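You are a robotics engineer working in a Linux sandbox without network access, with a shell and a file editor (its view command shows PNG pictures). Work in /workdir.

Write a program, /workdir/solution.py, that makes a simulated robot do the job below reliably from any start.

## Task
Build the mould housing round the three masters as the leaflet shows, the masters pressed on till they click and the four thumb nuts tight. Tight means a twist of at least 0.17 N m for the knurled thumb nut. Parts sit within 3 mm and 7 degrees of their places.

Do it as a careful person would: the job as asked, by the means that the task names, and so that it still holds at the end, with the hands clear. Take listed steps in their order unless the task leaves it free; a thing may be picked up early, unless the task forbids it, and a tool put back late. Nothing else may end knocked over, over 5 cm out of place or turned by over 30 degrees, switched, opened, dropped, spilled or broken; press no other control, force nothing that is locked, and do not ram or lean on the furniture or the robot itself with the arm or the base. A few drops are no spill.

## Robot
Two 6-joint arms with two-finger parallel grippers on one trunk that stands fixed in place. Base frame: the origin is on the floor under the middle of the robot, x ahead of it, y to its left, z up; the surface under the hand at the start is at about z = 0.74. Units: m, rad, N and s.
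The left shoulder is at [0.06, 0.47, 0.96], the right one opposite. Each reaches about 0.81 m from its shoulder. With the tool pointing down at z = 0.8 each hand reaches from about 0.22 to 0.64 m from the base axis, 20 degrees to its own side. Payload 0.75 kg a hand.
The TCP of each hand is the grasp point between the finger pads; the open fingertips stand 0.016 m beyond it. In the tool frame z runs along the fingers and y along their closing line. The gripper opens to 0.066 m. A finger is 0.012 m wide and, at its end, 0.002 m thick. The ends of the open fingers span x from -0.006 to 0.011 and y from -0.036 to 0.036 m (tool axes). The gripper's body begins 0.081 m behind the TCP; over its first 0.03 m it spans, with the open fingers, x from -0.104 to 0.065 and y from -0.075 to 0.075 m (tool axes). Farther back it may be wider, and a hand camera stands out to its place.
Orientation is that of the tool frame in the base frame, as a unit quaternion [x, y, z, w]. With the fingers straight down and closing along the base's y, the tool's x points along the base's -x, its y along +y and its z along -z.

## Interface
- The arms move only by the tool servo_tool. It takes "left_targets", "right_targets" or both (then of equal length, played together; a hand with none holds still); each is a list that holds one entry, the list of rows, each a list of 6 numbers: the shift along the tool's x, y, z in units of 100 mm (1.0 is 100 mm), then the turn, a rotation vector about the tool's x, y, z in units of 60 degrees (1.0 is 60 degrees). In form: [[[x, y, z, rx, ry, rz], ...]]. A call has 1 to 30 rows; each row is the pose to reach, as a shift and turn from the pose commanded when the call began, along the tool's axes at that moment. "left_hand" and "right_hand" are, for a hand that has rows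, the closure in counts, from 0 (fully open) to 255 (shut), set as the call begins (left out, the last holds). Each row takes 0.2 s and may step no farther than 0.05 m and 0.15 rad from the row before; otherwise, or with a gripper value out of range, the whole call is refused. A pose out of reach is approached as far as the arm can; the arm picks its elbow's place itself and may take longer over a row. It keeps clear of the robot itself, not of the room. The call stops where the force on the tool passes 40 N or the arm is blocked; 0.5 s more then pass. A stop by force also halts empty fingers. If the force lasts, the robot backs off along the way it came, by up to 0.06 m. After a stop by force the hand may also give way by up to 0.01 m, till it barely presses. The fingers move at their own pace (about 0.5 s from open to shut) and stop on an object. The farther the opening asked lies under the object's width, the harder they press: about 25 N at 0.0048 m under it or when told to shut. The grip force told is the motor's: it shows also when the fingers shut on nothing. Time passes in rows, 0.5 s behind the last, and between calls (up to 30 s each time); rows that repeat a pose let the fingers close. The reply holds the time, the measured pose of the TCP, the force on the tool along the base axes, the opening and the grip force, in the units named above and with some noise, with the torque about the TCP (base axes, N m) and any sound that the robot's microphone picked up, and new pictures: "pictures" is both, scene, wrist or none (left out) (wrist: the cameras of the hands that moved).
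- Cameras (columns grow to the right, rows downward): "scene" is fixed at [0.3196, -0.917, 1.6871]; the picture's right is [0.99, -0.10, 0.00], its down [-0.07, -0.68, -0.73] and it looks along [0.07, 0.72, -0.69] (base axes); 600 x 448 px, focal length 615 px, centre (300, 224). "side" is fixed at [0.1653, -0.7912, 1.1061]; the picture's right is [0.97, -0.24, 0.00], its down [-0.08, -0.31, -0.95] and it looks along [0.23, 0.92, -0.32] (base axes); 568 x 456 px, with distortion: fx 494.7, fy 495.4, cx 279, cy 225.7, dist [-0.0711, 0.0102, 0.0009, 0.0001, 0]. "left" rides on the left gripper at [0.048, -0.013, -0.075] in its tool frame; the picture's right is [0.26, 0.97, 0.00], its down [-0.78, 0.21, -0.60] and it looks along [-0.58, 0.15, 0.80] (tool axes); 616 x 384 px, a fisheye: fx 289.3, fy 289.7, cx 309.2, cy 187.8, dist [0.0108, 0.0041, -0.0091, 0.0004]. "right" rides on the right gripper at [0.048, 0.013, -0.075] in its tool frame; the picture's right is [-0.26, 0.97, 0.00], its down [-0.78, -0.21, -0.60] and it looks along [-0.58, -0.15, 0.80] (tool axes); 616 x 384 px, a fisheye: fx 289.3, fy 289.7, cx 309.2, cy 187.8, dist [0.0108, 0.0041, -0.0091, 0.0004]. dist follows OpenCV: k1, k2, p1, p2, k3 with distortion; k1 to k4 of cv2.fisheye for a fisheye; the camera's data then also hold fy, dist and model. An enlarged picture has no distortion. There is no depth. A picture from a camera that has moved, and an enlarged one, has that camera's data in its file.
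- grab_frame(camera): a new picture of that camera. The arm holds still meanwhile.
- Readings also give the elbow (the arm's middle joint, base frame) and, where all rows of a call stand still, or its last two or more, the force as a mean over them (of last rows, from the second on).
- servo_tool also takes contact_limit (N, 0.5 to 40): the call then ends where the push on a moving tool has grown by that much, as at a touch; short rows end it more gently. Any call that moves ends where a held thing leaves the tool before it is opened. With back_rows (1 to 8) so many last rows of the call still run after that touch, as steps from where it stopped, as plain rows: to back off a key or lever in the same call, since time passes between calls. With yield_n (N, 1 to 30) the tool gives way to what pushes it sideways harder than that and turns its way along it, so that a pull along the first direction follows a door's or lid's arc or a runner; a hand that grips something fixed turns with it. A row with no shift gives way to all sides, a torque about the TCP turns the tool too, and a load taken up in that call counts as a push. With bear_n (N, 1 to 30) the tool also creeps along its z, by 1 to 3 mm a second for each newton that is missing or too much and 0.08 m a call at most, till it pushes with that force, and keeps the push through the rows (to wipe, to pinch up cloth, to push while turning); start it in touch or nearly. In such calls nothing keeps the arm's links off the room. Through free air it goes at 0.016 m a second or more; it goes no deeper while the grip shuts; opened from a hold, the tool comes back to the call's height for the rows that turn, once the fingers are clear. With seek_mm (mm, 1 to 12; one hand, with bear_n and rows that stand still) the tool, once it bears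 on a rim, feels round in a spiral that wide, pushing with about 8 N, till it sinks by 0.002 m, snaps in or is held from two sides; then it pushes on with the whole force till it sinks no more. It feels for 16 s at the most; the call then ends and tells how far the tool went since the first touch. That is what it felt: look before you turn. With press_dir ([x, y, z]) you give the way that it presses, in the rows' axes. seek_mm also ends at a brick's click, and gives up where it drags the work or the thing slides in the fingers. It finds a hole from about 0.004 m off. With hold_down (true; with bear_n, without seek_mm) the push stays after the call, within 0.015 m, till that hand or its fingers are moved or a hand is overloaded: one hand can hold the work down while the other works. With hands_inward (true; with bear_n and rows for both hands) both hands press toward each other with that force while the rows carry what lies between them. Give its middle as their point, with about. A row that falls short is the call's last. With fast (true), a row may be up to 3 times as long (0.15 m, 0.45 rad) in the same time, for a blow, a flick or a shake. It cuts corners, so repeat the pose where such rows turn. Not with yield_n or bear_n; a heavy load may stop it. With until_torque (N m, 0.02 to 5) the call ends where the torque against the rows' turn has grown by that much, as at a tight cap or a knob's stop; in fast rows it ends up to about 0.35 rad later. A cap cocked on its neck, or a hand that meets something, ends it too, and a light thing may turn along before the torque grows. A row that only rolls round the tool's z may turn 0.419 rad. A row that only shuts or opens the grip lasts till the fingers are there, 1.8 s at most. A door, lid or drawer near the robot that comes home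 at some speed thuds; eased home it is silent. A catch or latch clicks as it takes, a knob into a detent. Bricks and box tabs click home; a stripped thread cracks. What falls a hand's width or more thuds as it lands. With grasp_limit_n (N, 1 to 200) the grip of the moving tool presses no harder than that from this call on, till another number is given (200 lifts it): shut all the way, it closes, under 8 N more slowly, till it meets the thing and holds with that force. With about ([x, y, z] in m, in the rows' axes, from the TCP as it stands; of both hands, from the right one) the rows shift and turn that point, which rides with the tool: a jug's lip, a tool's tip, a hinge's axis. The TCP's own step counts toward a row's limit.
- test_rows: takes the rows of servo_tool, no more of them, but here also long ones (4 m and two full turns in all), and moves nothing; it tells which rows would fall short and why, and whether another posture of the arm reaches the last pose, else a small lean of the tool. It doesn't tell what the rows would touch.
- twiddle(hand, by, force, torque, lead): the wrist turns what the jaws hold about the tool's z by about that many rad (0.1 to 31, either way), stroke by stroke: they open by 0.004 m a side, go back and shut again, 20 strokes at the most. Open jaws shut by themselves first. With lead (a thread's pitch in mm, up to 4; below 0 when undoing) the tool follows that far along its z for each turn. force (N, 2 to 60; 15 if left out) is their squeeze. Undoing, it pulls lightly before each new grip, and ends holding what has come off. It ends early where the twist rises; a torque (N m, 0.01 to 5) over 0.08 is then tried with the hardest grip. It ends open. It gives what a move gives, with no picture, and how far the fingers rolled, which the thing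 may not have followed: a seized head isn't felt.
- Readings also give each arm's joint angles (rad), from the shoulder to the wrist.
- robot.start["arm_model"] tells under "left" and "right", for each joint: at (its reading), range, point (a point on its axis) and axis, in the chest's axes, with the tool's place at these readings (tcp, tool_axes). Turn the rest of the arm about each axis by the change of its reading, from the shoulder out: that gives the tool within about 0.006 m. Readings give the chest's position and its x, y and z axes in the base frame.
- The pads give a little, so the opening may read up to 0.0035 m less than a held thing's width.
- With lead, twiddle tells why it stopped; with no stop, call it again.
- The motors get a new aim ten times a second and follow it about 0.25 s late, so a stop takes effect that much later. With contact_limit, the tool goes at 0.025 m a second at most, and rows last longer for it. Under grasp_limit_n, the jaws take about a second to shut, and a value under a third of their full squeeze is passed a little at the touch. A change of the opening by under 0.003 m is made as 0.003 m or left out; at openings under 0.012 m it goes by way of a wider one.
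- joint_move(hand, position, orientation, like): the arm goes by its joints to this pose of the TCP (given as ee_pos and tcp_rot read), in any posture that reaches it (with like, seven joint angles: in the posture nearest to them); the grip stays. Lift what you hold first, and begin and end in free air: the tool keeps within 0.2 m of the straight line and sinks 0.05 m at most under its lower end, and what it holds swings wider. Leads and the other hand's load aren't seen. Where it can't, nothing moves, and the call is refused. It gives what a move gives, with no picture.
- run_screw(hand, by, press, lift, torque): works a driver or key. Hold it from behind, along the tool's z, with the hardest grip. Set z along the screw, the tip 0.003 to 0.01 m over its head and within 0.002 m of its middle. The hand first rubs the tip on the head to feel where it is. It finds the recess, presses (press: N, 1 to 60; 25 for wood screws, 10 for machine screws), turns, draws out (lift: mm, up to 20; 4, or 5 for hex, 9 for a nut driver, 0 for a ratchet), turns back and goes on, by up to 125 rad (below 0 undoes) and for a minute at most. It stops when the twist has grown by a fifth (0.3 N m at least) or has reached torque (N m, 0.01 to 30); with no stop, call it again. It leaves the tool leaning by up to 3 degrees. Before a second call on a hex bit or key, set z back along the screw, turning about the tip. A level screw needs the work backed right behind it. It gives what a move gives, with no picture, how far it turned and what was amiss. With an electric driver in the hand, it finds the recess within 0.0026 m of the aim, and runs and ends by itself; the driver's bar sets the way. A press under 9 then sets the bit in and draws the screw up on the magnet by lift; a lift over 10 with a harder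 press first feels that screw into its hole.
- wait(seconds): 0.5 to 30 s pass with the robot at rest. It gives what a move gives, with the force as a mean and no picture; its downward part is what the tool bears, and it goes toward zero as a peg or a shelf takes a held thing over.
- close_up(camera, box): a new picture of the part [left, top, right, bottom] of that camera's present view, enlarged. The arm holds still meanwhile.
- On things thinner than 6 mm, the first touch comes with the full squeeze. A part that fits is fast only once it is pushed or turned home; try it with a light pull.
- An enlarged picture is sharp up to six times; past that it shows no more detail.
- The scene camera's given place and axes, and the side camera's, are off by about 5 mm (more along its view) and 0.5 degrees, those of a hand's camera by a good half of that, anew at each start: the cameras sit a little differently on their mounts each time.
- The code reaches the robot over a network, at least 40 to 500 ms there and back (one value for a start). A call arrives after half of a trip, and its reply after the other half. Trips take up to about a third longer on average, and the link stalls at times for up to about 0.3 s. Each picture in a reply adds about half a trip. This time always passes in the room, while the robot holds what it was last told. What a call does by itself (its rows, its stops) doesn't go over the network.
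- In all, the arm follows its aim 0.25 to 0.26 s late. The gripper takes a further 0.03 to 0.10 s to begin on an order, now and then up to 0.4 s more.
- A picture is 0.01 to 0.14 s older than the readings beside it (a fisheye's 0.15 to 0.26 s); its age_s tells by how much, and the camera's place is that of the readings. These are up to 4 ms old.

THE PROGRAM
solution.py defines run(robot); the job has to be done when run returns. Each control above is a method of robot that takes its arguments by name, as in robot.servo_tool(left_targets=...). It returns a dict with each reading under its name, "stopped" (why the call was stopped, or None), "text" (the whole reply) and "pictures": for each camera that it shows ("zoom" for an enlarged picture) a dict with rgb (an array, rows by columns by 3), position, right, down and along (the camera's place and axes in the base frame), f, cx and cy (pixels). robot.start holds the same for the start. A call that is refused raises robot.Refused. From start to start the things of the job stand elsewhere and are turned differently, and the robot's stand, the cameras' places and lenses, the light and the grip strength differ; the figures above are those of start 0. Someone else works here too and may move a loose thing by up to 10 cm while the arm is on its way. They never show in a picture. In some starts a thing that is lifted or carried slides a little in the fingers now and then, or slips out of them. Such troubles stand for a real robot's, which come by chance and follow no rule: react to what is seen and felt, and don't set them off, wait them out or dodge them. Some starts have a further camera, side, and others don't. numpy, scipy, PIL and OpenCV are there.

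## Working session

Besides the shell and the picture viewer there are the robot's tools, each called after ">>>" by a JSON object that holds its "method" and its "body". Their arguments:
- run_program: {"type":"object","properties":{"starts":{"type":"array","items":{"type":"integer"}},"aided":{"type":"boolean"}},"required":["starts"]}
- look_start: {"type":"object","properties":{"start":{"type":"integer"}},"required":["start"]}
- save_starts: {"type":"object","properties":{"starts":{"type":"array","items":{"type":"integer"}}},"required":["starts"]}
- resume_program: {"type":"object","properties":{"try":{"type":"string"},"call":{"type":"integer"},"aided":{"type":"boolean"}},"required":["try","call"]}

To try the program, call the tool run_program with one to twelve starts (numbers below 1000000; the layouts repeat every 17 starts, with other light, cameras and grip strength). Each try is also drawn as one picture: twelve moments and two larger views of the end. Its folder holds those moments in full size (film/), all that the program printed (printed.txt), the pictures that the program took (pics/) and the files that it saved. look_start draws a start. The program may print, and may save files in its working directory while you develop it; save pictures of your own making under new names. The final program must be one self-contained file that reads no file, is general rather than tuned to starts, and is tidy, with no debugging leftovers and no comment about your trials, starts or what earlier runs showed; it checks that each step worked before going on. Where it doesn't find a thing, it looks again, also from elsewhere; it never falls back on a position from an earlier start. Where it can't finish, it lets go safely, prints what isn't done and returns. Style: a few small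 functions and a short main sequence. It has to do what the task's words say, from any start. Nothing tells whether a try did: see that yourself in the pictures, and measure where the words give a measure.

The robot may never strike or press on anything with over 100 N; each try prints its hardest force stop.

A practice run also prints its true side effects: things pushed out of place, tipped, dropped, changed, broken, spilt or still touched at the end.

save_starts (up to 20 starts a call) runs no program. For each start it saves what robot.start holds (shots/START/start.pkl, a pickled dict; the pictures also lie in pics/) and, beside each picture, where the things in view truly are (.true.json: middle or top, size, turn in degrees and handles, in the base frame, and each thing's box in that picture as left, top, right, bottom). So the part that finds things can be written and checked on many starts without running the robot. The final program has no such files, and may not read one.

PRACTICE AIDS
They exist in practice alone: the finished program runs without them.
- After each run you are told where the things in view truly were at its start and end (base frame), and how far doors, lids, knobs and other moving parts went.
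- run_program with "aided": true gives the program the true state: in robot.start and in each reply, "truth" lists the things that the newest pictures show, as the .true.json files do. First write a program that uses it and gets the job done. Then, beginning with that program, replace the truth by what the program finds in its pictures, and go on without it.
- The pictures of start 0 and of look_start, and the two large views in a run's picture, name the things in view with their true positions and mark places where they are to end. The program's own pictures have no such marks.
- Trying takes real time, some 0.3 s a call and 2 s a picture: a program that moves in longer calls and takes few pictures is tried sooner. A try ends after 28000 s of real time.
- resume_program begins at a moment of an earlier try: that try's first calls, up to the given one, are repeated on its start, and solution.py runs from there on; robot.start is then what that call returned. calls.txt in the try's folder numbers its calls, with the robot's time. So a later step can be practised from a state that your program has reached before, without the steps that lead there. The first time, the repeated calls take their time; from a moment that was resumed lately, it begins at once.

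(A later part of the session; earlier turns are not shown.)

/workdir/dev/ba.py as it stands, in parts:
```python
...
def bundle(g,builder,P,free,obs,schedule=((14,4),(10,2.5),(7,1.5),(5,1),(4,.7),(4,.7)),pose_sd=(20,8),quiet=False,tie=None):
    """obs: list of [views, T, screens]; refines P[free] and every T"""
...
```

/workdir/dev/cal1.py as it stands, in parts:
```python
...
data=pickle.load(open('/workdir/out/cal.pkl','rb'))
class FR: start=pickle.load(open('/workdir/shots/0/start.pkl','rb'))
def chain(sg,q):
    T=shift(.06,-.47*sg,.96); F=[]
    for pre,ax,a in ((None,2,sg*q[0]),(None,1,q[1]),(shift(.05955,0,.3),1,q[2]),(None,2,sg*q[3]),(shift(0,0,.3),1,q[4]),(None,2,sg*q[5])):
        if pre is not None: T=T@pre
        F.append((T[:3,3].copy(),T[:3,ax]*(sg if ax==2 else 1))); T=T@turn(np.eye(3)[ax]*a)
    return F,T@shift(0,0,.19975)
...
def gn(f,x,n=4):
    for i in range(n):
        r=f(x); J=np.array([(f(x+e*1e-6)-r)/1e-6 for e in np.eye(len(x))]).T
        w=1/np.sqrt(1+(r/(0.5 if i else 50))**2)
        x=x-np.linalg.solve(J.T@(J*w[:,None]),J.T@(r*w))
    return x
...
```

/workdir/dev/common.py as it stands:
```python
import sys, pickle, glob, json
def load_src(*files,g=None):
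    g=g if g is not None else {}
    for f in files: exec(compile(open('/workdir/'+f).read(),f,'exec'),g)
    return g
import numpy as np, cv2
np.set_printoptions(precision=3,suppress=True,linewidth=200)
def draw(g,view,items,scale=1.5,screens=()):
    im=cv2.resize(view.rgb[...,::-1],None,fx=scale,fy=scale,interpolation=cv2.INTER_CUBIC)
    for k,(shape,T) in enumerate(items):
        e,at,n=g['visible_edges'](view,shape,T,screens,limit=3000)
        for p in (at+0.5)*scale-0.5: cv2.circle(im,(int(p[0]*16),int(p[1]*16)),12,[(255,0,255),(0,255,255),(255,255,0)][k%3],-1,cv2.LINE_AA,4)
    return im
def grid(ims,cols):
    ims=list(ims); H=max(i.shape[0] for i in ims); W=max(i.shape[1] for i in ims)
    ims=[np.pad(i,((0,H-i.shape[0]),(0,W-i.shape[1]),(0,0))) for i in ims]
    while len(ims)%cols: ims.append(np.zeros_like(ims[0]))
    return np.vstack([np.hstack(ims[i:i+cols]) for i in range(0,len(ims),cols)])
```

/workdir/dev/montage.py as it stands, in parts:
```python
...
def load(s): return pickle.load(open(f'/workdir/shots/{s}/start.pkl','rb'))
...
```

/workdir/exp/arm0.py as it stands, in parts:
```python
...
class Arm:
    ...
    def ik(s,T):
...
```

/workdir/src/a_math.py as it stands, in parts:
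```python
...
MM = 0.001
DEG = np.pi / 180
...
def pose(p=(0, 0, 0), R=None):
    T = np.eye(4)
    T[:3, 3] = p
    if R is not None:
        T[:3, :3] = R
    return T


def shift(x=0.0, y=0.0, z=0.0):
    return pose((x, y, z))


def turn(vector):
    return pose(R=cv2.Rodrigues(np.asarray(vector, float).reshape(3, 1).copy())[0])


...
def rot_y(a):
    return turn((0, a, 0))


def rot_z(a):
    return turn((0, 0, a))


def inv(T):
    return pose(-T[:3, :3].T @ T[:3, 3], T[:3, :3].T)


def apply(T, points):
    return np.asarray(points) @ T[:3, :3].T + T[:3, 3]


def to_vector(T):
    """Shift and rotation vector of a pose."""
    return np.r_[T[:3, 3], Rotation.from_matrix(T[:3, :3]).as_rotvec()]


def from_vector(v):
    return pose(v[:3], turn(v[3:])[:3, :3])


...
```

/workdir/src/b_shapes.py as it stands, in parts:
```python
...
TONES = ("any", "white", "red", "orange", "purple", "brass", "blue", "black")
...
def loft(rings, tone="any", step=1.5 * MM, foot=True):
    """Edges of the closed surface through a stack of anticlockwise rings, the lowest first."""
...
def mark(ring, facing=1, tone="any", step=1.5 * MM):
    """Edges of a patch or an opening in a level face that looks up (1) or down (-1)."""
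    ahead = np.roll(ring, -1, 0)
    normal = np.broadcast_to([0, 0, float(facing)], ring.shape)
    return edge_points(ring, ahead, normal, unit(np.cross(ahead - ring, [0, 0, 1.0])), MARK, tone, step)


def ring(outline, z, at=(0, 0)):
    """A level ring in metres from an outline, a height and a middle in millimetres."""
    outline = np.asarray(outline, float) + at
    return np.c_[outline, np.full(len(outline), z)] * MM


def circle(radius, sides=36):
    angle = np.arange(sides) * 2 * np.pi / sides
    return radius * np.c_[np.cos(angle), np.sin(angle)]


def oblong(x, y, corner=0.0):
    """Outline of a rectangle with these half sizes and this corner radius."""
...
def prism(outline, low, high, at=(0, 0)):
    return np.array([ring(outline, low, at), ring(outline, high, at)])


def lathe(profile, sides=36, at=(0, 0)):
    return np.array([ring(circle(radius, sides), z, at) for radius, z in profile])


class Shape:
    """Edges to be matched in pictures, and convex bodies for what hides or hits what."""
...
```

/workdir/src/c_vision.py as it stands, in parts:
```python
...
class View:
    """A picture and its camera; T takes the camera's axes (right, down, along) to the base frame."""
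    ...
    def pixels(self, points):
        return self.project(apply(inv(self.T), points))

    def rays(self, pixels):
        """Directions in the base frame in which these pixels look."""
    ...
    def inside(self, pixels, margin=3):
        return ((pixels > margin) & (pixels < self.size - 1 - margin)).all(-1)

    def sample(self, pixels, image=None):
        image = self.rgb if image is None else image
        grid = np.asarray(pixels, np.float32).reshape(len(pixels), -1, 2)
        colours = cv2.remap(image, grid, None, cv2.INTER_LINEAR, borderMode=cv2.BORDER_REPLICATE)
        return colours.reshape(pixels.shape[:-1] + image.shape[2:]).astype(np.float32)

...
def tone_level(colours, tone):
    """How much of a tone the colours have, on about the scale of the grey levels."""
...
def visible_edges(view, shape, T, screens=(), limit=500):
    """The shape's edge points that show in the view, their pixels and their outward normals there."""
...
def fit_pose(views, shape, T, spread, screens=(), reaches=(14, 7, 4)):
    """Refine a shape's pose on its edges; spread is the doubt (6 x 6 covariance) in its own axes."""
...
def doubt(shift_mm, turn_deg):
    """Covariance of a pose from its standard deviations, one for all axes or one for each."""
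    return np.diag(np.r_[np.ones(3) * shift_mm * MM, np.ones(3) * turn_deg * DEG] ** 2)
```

View /workdir/out/a.png

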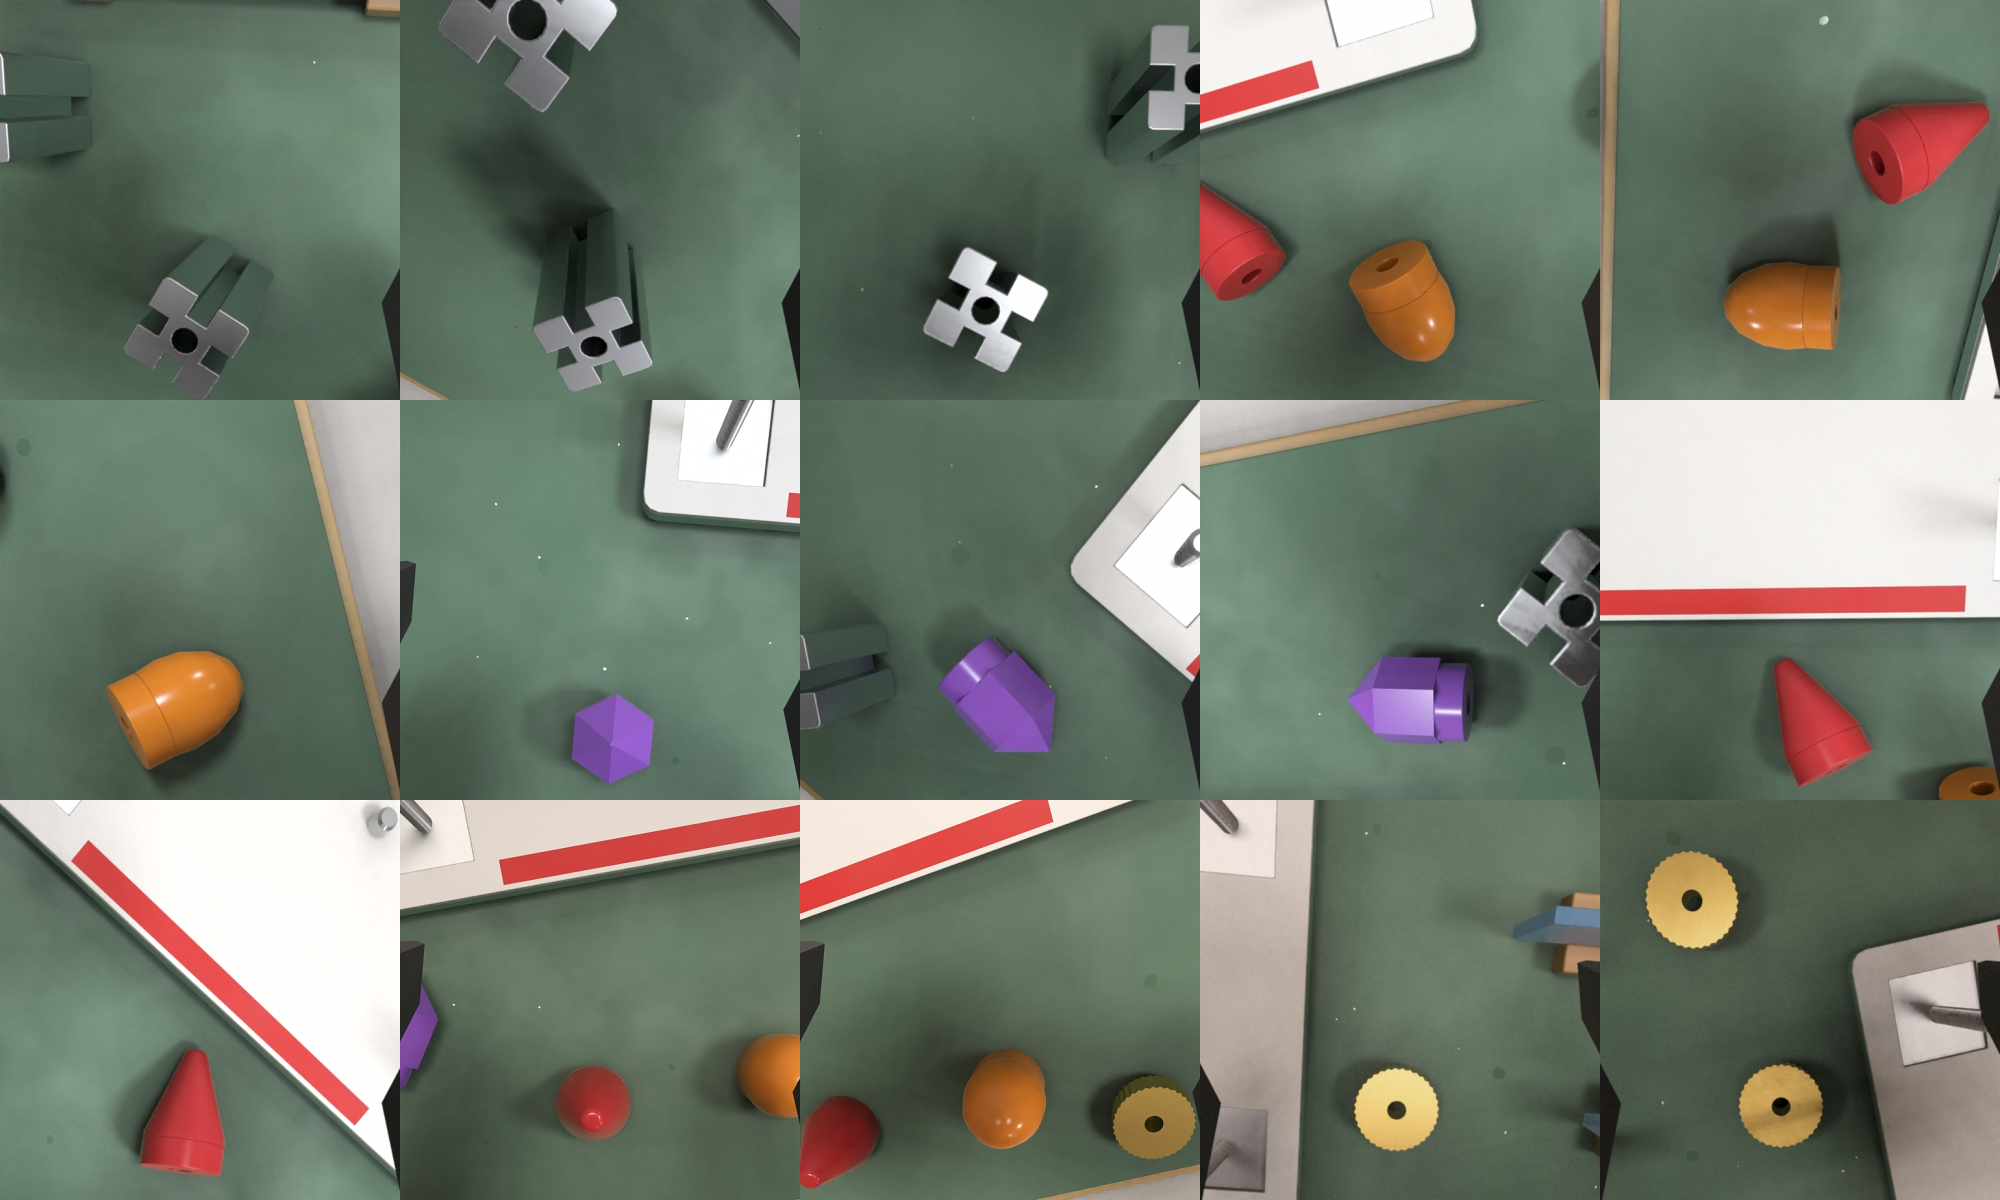

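```bash
cd /workdir
cat > dev/parts0.py <<'E'
from ba import *
load_src('src/a_math.py','src/b_shapes.py','src/c_vision.py',g=globals())
def post(p):
    w,d,h,c=p['w'],p['d'],12,p['c']
    q=np.array([[h,-w],[h-d,-w],[h-d,w],[h,w],[h,h-c],[h-c*.3,h-c*.3],[h-c,h]])
    out=np.concatenate([q@np.linalg.matrix_power([[0,1],[-1,0]],k) for k in range(4)])
    B=[prism(oblong(h-d,h-d),-24,24)]+[prism(oblong((h-w)/2,(h-w)/2),-24,24,np.array([a,b])*(h+w)/2) for a in (1,-1) for b in (1,-1)]
    return Shape([loft(prism(out,-24,24)),mark(ring(circle(p['b'],24),24))],B)
def egg(p):
    pr=[(p['rf'],0),(p['rf'],p['hf'])]+[(p['r%d'%k],z) for k,z in enumerate((12,16,20,24,27,30,32,33.3))]+[(1,34)]
    return Shape([loft(lathe(pr),'orange'),mark(ring(circle(p['b'],24),0),-1)],[lathe(pr,18)])
def cone(p):
    pr=[(p['rf'],0),(p['rf'],p['hf']),(p['rt'],35),(p['r2'],36)]
    return Shape([loft(lathe(pr),'red'),mark(ring(circle(p['b'],24),0),-1)],[lathe(pr,18)])
def crystal(p):
    a=lathe([(p['rf'],0),(p['rf'],p['hf'])]); b=lathe([(p['rh'],p['hf']),(p['rh'],p['hs']),(p['rt'],36)],6)
    return Shape([loft(a,'purple'),loft(b,'purple'),mark(ring(circle(p['b'],24),0),-1)],[a[:,::2],b])
def nut(p):
    a=lathe([(p['r'],13-p['t']),(p['r'],13)])
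    return Shape([mark(a[1],1,'brass'),mark(ring(circle(p['b'],24),13))],[a])
L={s:pickle.load(open(f'/workdir/runs/009_start{s}/log.pkl','rb'))[1] for s in (0,4,5)}
def search(v,S,Ts,rng=110,step=5):
    im=cv2.GaussianBlur(v.rgb.astype(np.float32),(0,0),3); best=None; G={}
    sh=np.stack(np.meshgrid(np.arange(-rng,rng+1,step),np.arange(-rng,rng+1,step)),-1).reshape(-1,2)
    for T in Ts:
        e,at,n=visible_edges(v,S,T,limit=120); sc=0
        if len(e)<10: continue
        for k in set(e['tone']):
            if k not in G:
                l=tone_level(im,TONES[k]) if k else im.mean(2); G[k]=np.dstack([cv2.Sobel(l,cv2.CV_32F,1,0)/8,cv2.Sobel(l,cv2.CV_32F,0,1)/8])
            m=e['tone']==k; p=at[m][None]+sh[:,None]; g=-(v.sample(p,G[k])*n[m]).sum(-1)
            sc=sc+(np.clip(g if k else abs(g),0,6 if k else 3)*v.inside(p)).sum(1)
        sc=sc/len(e); i=np.argmax(sc)
        if best is None or sc[i]>best[0]: best=(sc[i],T,sh[i])
    if best is None: return None
    _,Tt,s=best; c=v.pixels(Tt[:3,3]); a,b=v.rays(np.array([c,c+s])); o=v.T[:3,3]
    return pose(o)@turn(np.cross(a,b))@pose(-o)@Tt
K=dict(post=(post,dict(w=2.75,d=6,c=1.2,b=3.5),['w','d','c','b'],0),
 egg=(egg,dict(rf=12.5,hf=10,b=3.5,**{'r%d'%k:r for k,r in enumerate((12.8,12.8,12,10.8,9.2,7,4.8,2.6))}),['rf','b']+['r%d'%k for k in range(8)],17),
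 cone=(cone,dict(rf=12,hf=9,rt=3,r2=1.8,b=3.5),['hf','rt','r2','b'],18),
 crystal=(crystal,dict(rf=11,hf=9,rh=13,hs=26,rt=.3,b=3.5),['rf','hf','hs','rh','b'],18),
 nut=(nut,dict(r=12.3,t=9,b=2.5),['b'],6.5))
if __name__=='__main__':
  for name in sys.argv[1:]:
    b,P,free,mid=K[name]; S=b(P); obs=[]
    for s in L:
        for l in L[s]:
            if name not in l['what']: continue
            v=View(l['zoom']); t=l['truth']; tilt=t.get('tilt',0)*DEG; c=pose(t['centre'])
            if tilt: Ts=[c@rot_z(a*DEG)@rot_y(tilt)@rot_z(np.pi/6)@shift(z=-mid*MM) for a in range(0,360,15)]
            else: Ts=[c@rot_z(a*DEG)@shift(z=-mid*MM) for a in range(0,90 if name in('post','crystal') else 1,8)]
            T=search(v,S,Ts)
            if T is None: continue
            f=fit_pose([v],S,T,doubt(10,8),reaches=(24,14,14,7,4))
            if f.support>.3: obs.append([[v],f.T])
    P,sup=bundle(globals(),b,P,free,obs,schedule=((14,4),(10,2.5),(7,1.5),(5,1),(4,1),(4,1)),quiet=True); print(name,{k:round(float(x),2) for k,x in P.items()},np.round(sup,2))
    ims=[]
    for o in obs[::2][:6]:
        c=o[0][0].pixels(apply(o[1],[0,0,mid*MM+(.015 if name=='post' else 0)])); im=draw(globals(),o[0][0],[(b(P),o[1])],1); ims.append(cv2.getRectSubPix(im,(300,300),tuple(c)))
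    cv2.imwrite(f'/workdir/out/f_{name}.png',grid(ims,6))
E
cd dev; time python3 parts0.py post egg cone crystal nut; python3 - <<'E'
from common import *
cv2.imwrite('/workdir/out/a.png',grid([cv2.imread(f'/workdir/out/f_{n}.png') for n in 'post egg cone crystal'.split()],1))
E
```

```text
post {'w': 2.92, 'd': 5.99, 'c': 0.52, 'b': 3.48} [0.44 0.5  0.58 0.71 0.54 0.43 0.49 0.56 0.64 0.69 0.56 0.5  0.48 0.54 0.6  0.68 0.59 0.48]
egg {'rf': 12.24, 'hf': 10.0, 'b': 3.54, 'r0': 12.94, 'r1': 12.94, 'r2': 12.51, 'r3': 11.12, 'r4': 9.84, 'r5': 7.81, 'r6': 5.6, 'r7': 3.55} [0.7  0.71 0.71 0.76 0.69 0.82 0.77 0.76 0.77 0.78 0.72 0.77 0.7  0.85 0.62 0.71 0.73 0.76]
cone {'rf': 12.0, 'hf': 10.32, 'rt': 3.29, 'r2': 2.59, 'b': 3.46} [0.84 0.84 0.81 0.75 0.76 0.74 0.87 0.85 0.81 0.75 0.78 0.79 0.58 0.74 0.65 0.44 0.69 0.66]
crystal {'rf': 11.1, 'hf': 7.84, 'rh': 13.02, 'hs': 24.88, 'rt': 0.3, 'b': 3.43} [0.53 0.56 0.61 0.6  0.54 0.54 0.57 0.54 0.56 0.51 0.53 0.51 0.48 0.53 0.62 0.59 0.44 0.6 ]
nut {'r': 12.3, 't': 9.0, 'b': 2.73} [0.69 0.68 0.56 0.76 0.75 0.72 0.76 0.79 0.79 0.77 0.72 0.71 0.79 0.68 0.79 0.58 0.72 0.76]
real	0m14.032s
user	0m14.112s
sys	0m0.620s
```

View /workdir/out/a.png

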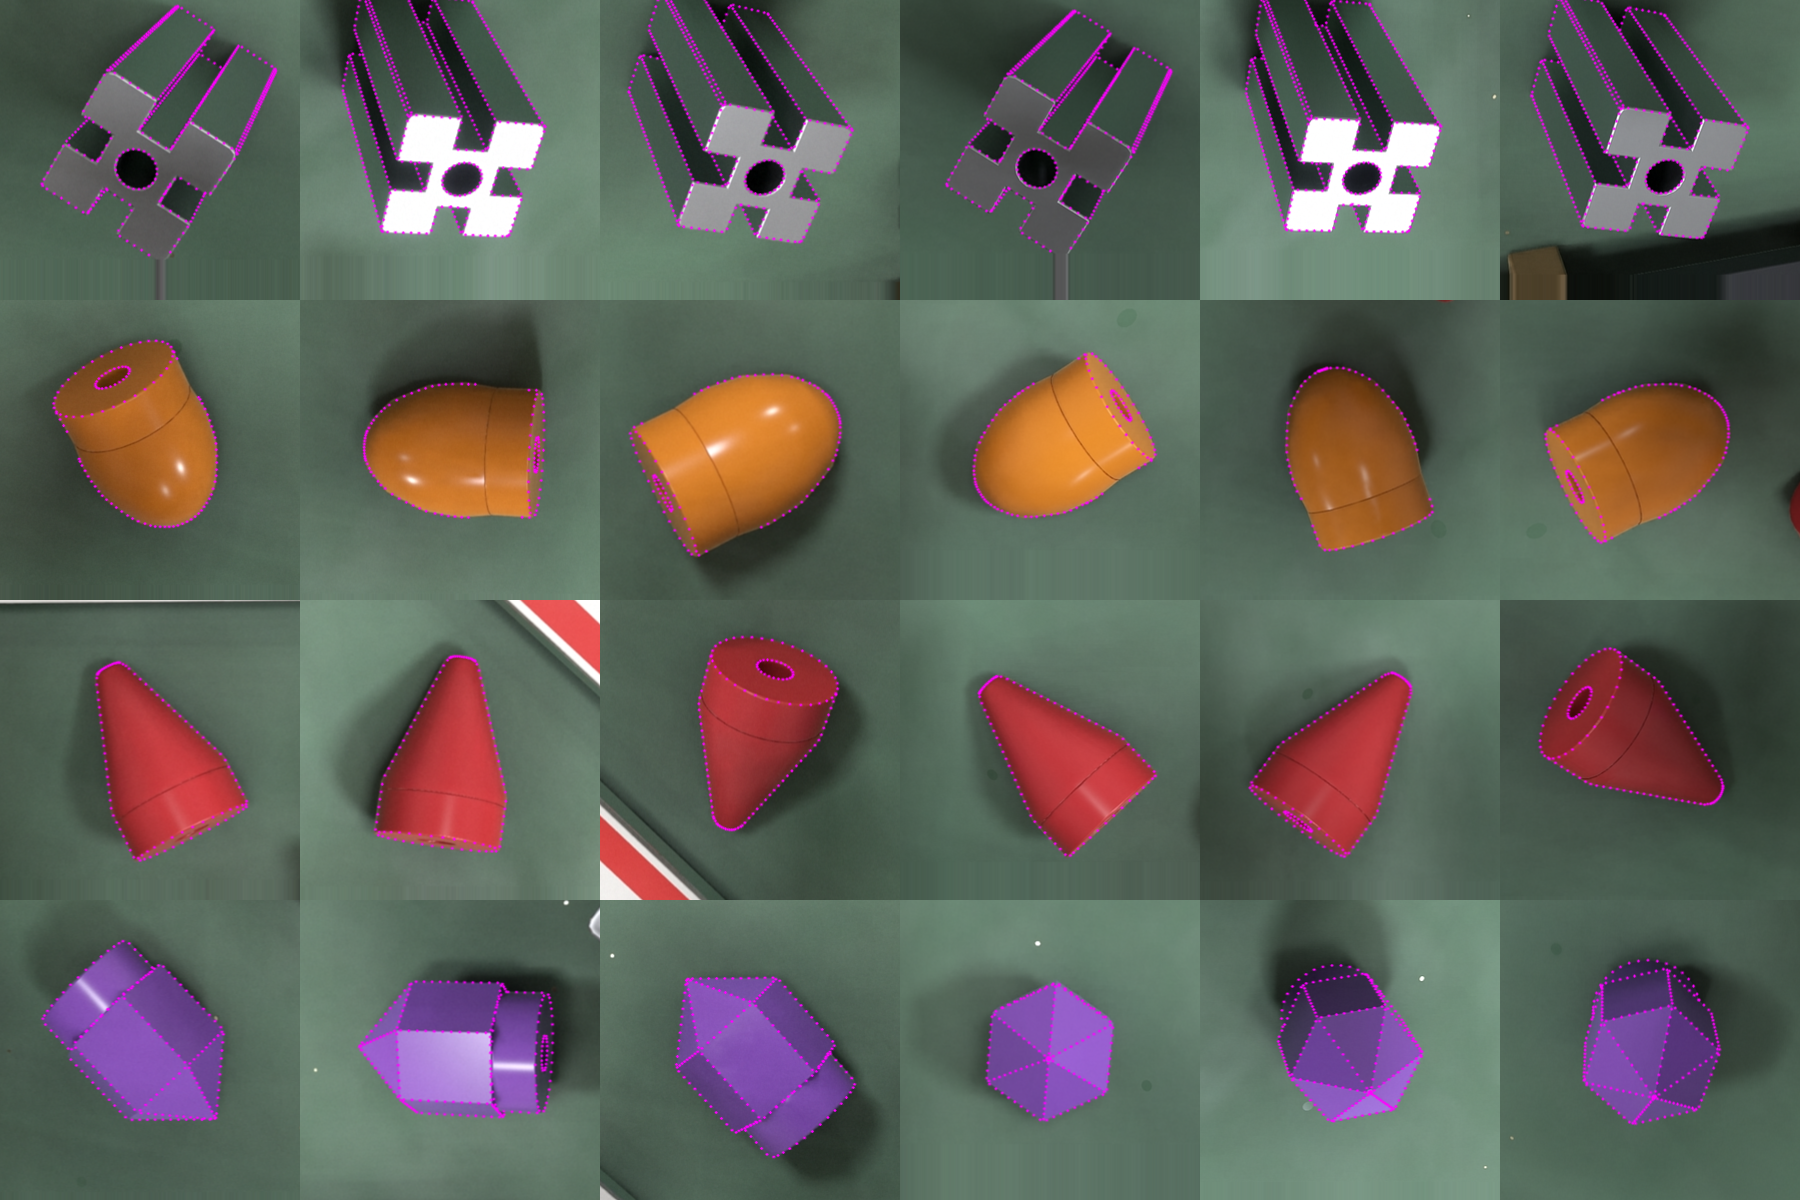

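```bash
cd /workdir; cat > dev/show9.py <<'E'
from common import *
L={s:pickle.load(open(f'/workdir/runs/009_start{s}/log.pkl','rb'))[1] for s in (0,4,5)}
sel=[(0,14),(0,16),(4,18),(0,38),(0,41),(5,50)]
cv2.imwrite('/workdir/out/a.png',grid([L[s][i]['zoom']['rgb'][...,::-1] for s,i in sel],3))
print(L[0][14]['truth'],L[0][38]['truth'],L[0][50]['truth'])
E
cd dev; python3 show9.py
```

```text
{'name': 'black clamp frame', 'centre': [0.51, 0.27, 0.766], 'size': [0.174, 0.114, 0.006], 'yaw': -90.0, 'tilt': 0, 'foot_top_z': [0.763, 0.769]} {'name': 'long acrylic wall', 'centre': [0.55, -0.185, 0.773], 'size': [0.136, 0.004, 0.044], 'yaw': -90.0, 'tilt': 0, 'foot_top_z': [0.751, 0.795]} {'name': 'knurled thumb nut', 'centre': [0.441, -0.086, 0.757], 'size': [0.025, 0.025, 0.013], 'yaw': -24.0, 'tilt': 0, 'foot_top_z': [0.751, 0.764]}
```

View /workdir/out/a.png

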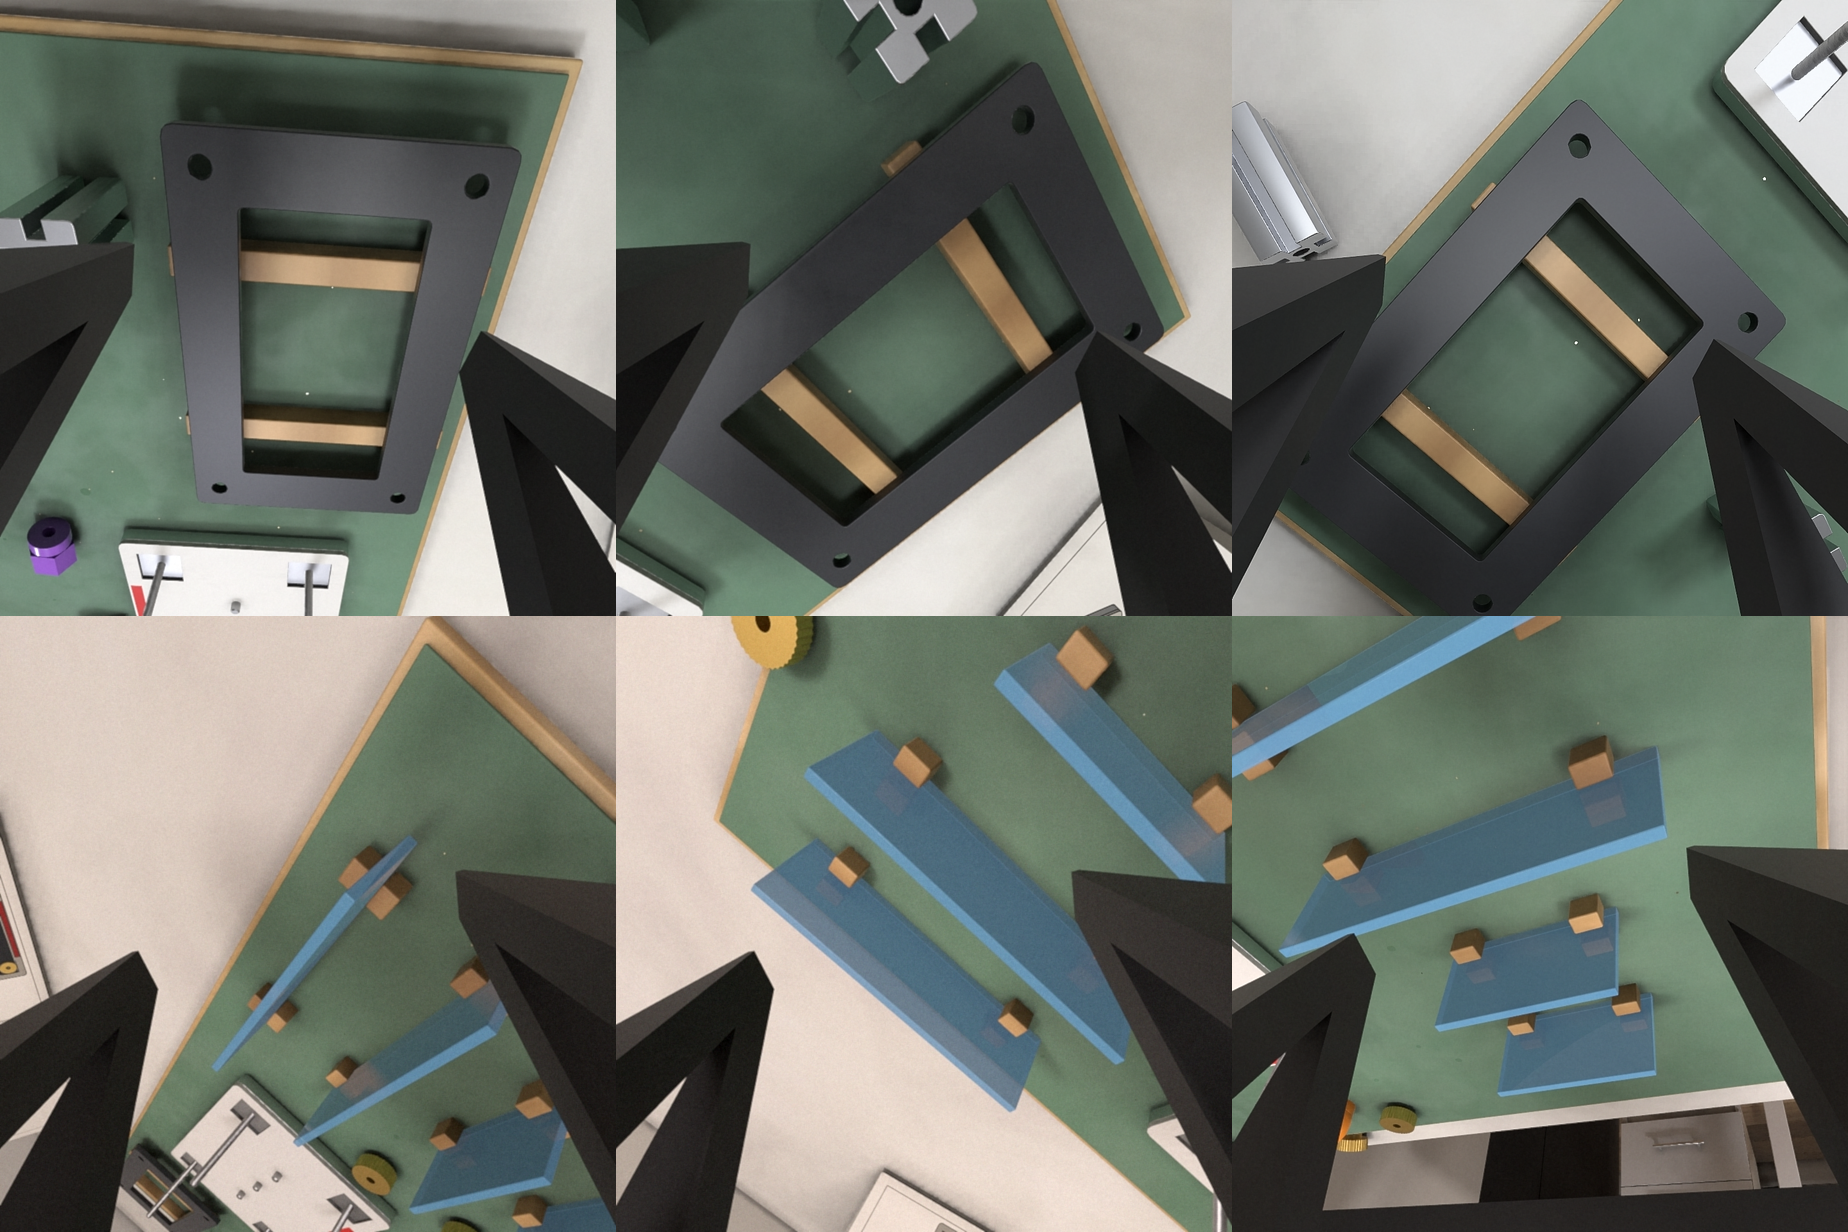

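```bash
cd /workdir; cat dev/cal0.py | head -30; cat > dev/parts1.py <<'E'
from parts0 import *
def frame(p):
    E=[loft(prism(oblong(57,87,p['c']),-3,3),'any',3*MM),mark(ring(oblong(p['wx'],p['wy'],p['wc']),3),1,'any',3*MM)]
    E+=[mark(ring(circle(p['b'],24),3,(a*p['hx'],b*p['hy']))) for a in (1,-1) for b in (1,-1)]
    B=[prism(oblong((57-p['wx'])/2,87),-3,3,(a*(57+p['wx'])/2,0)) for a in (1,-1)]+[prism(oblong(57,(87-p['wy'])/2),-3,3,(0,a*(87+p['wy'])/2)) for a in (1,-1)]
    for a in (1,-1):
        r=prism(oblong(p['rl'],p['rw']),-15,-3,(0,a*p['ry'])); E.append(mark(r[1],1,'any',3*MM)); B.append(r)
    return Shape(E,B)
def rack(p):
    E=[];B=[]
    for x,h,k in ((0,38,'y1'),(p['x1'],38,'y1'),(p['x2'],68,'y2'),(p['x3'],68,'y2')):
        r=prism(oblong(2,h),0,44,(x,0)); E.append(loft(r,'blue',3*MM)); B.append(r)
        for a in (1,-1):
            for b in (1,-1):
                r=prism(oblong(p['bx'],p['by']),0,p['bh'],(x+a*(p['g']+p['bx']),b*p[k])); E.append(loft(r,'any',2*MM,foot=False)); B.append(r)
    return Shape(E,B)
for name,b,P,free in (('frame',frame,dict(c=4,wx=33,wy=63,wc=2,b=4,hx=45,hy=75,rl=60,rw=6,ry=36),'c wx wy wc b hx hy rl rw ry'.split()),
    ('wall',rack,dict(x1=55,x2=110,x3=165,y1=28,y2=50,bx=4.5,by=5,bh=10,g=2.5),'x1 x3 y1 y2 bx by bh g'.split())):
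    S=b(P); obs=[]
    for s in L:
        for l in L[s]:
            if name not in l['what']: continue
            v=View(l['zoom']); t=l['truth']; c=pose(t['centre'] if name=='frame' else [.385,t['centre'][1],.751])
            a=l['arm']; r=l['r']; Tt=pose(r[a+'_ee_pos'],Rotation.from_quat(r[a+'_tcp_rot']).as_matrix())
            v.screens=[(Shape([],[np.r_[ring(oblong(8,2),17,(2,k*34)),ring(oblong(31,13),-58,(0,k*50))] for k in (1,-1)]),Tt)]
            T=search(v,S,[c@rot_z(a*DEG) for a in (-4,-2,0,2,4)],60,4)
            f=fit_pose([v],S,T,doubt(10,8),reaches=(24,14,14,7,4))
            if f.support>.15: obs.append([[v],f.T])
    P,sup=bundle(globals(),b,P,free,obs,schedule=((24,6),(14,4),(14,3),(10,2.5),(7,1.5),(5,1),(4,1),(4,1)),quiet=True); print(name,{k:round(float(x),2) for k,x in P.items()},np.round(sup,2))
    cv2.imwrite(f'/workdir/out/f_{name}.png',grid([draw(globals(),o[0][0],[(b(P),o[1])],1) for o in obs[1::5][:3]],3))
cv2.imwrite('/workdir/out/a.png',grid([cv2.imread(f'/workdir/out/f_{n}.png') for n in 'frame wall'.split()],1))
E
cd dev; time python3 parts1.py
```

```text
from common import *
load_src('src/a_math.py','src/b_shapes.py','src/c_vision.py','exp/arm0.py',g=globals())
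from scipy.optimize import least_squares
class FR: pass
P,res=pickle.load(open('/workdir/out/plate1.pkl','rb'))
data={}
for s in (0,2,10,5):
    st,log=pickle.load(open(f'/workdir/runs/005_start{s}/log.pkl','rb'))
    rb=FR(); rb.start=st
    for n in ('left','right'):
        a=Arm(rb,n); D=[]; M=[]
        for i,l in enumerate(log):
            if l['arm']!=n: continue
            T,sup=res[(s,i)]; v=View(l['zoom']); Tr=a.read(l['r'])
            M.append(to_vector(inv(Tr)@View(l['r']['pictures'][n]).T))
            q=a.ik(Tr); qc=a.ik(l['cmd'])
            if q is None or qc is None: continue
            if sup>.55: D.append(dict(q=q,qc=qc,qj=np.array(l['r'][n+'_joint angles'])[J6],camp=inv(T)@v.T,cam=v.T,tcp=Tr,dt=gap(v.T,View(l['r']['pictures'][n]).T)))
        data[s,n]=(D,from_vector(np.mean(M,0)))
        print(s,n,len(D),np.mean(M,0),np.std(M,0)*1000,'q-qj',np.mean([d['q']-d['qj'] for d in D],0)*1000,np.std([d['q']-d['qj'] for d in D],0)*1000)
pickle.dump(data,open('/workdir/out/cal.pkl','wb'))
frame {'c': 3.97, 'wx': 33.28, 'wy': 63.29, 'wc': 2.5, 'b': 3.87, 'hx': 45.11, 'hy': 75.14, 'rl': 59.98, 'rw': 5.81, 'ry': 40.06} [0.7  0.8  0.7  0.69 0.68 0.66 0.74 0.82 0.72 0.68 0.72 0.75 0.76 0.83 0.75 0.71 0.73 0.72]
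wall {'x1': 54.98, 'x2': 110.0, 'x3': 165.09, 'y1': 27.47, 'y2': 49.07, 'bx': 4.5, 'by': 5.64, 'bh': 11.42, 'g': 2.5} [0.57 0.57 0.39 0.63 0.56 0.52 0.52 0.52 0.61 0.58 0.47 0.57 0.59 0.59 0.59 0.64 0.68 0.62 0.51 0.6  0.63 0.66 0.51 0.6  0.58 0.68 0.62 0.57 0.63 0.6  0.63 0.52 0.59 0.6  0.62 0.52]
real	0m7.312s
user	0m7.268s
sys	0m0.272s
```

View /workdir/out/a.png

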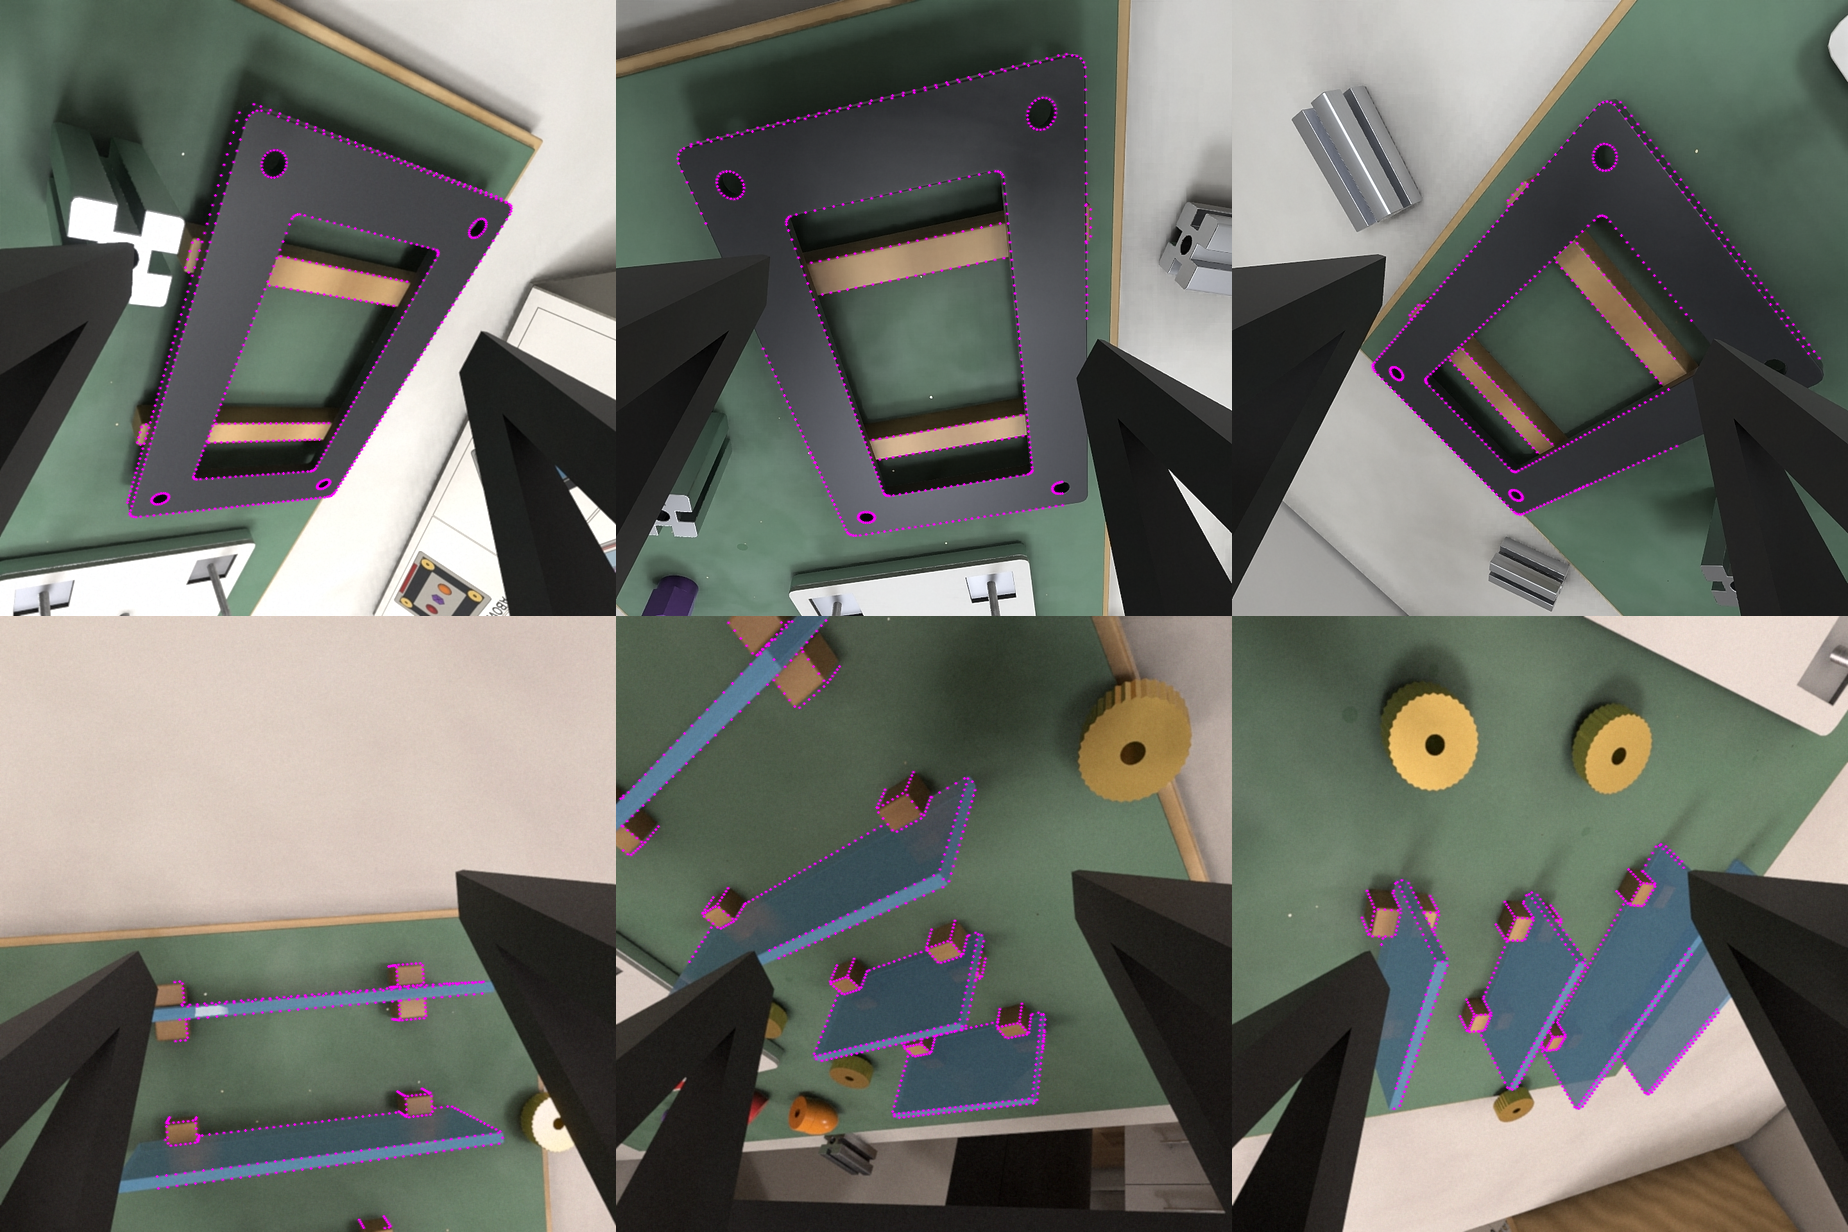

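```bash
cd /workdir
cat > dev/fing0.py <<'E'
from ba import *
import cal1
from cal1 import gn,chain,data,FR
load_src('src/a_math.py','src/b_shapes.py','src/c_vision.py','exp/arm0.py',g=globals())
out={}
for s in (0,2,10,5):
    def model(x):
        Tp=shift(*x[:3])@rot_z(x[3]); o=[]
        for k,n in enumerate(('left','right')):
            y=x[4+12*k:16+12*k]; sg=2*k-1; D,M=data[s,n]; X=from_vector(y[6:12])
            for d in D:
                T=chain(sg,d['q']+y[:6])[1]@M@X
                o.append(to_vector(inv(T@inv(M))@Tp@d['camp']@inv(M))*([1000]*3+[300]*3))
        return np.r_[np.ravel(o),x[4:]/np.tile(np.r_[[.05]*6,[.003]*3,[.003]*3],2)*.2]
    for n in ('left','right'):
        D,M=data[s,n]; a=Arm(FR,n)
        for d in D:
            q=a.ik(d['cam']@inv(M))
            if q is not None: d['q']=q
    x=np.zeros(28); d=data[s,'left'][0][0]; x[:3]=(d['cam']@inv(d['camp']))[:3,3]; x=gn(model,x)
    st,log=pickle.load(open(f'/workdir/runs/005_start{s}/log.pkl','rb'))
    print(s,x[:4],st['left_ee_pos'],st['right_ee_pos'])
    for k,n in enumerate(('left','right')):
        M=data[s,n][1]; X=from_vector(x[10+12*k:16+12*k]); print(n,to_vector(M)*1000,x[4+12*k:16+12*k]*1000)
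        Z=[l['zoom'] for l in log if l['arm']==n]
        z=dict(Z[0]); z['rgb']=np.percentile([a['rgb'] for a in Z],70,axis=0).astype(np.uint8)
        v=View(z); v.T=M@X; out[s,n]=(z,M,M@X)
pickle.dump(out,open('/workdir/out/fing.pkl','wb'))
cv2.imwrite('/workdir/out/a.png',grid([(255*(out[k][0]['rgb'][...,::-1]/255)**.5).astype(np.uint8) for k in ((0,'left'),(0,'right'),(5,'right'))],3))
E
cd dev; python3 fing0.py
```

```text
0 [0.469 0.041 0.763 0.002] [0.283, 0.0593, 1.0787] [0.2605, -0.1253, 1.0791]
left [  48.287  -12.814  -75.23  -543.749 -418.579 1264.933] [ -2.03    4.365  -3.451  -9.515  16.812 -12.958   0.228  -0.281   5.041  -0.643  -0.405  -0.257]
right [  48.02    12.599  -73.58  -447.972 -582.555 1759.964] [ 12.691   5.374  -9.765 -28.198  11.142 -41.817   0.968   0.11   -3.487  -1.147   3.835   2.417]
2 [ 0.521  0.139  0.763 -0.005] [0.3735, 0.2515, 1.0321] [0.3485, -0.0446, 0.9938]
left [  48.167  -12.776  -75.081 -543.919 -418.419 1263.847] [ 13.157   3.553  -4.137 -24.337  -4.991 -10.145  -3.414   1.663   2.449   2.144  -1.162  -0.617]
right [  48.125   12.713  -74.128 -448.319 -582.28  1759.099] [-15.264   3.845  -7.301  27.327  26.51  -26.813   0.322   1.347  -1.404  -2.737  -0.404  -0.438]
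10 [ 0.573  0.082  0.763 -0.012] [0.3584, 0.2148, 1.0129] [0.3414, -0.0865, 1.016]
left [  48.297  -12.793  -74.987 -544.071 -418.772 1263.481] [ -2.581  -0.374  -0.906  45.001 -30.49   13.935   1.418   2.944  -1.856   2.213  -0.235  -0.324]
right [  48.203   12.733  -74.132 -448.09  -582.376 1758.397] [-10.257  -2.327   6.026 -16.694  23.52   -4.384   0.623  -2.016  -3.131  -0.612   3.505   2.42 ]
5 [ 0.472  0.036  0.761 -0.009] [0.3225, 0.1459, 1.0392] [0.3846, -0.1593, 0.9602]
left [  48.254  -12.751  -75.026 -543.921 -418.871 1264.71 ] [ 19.66   15.026 -15.469 -34.77  -12.798 -32.205  -3.265   2.      1.28    3.551   0.113   0.411]
right [  48.268   12.612  -74.278 -448.465 -582.65  1758.915] [ -9.605   9.124  -2.856  -5.535  19.8   -24.947   3.209   3.222   1.42   -1.368  -2.284  -1.985]
```

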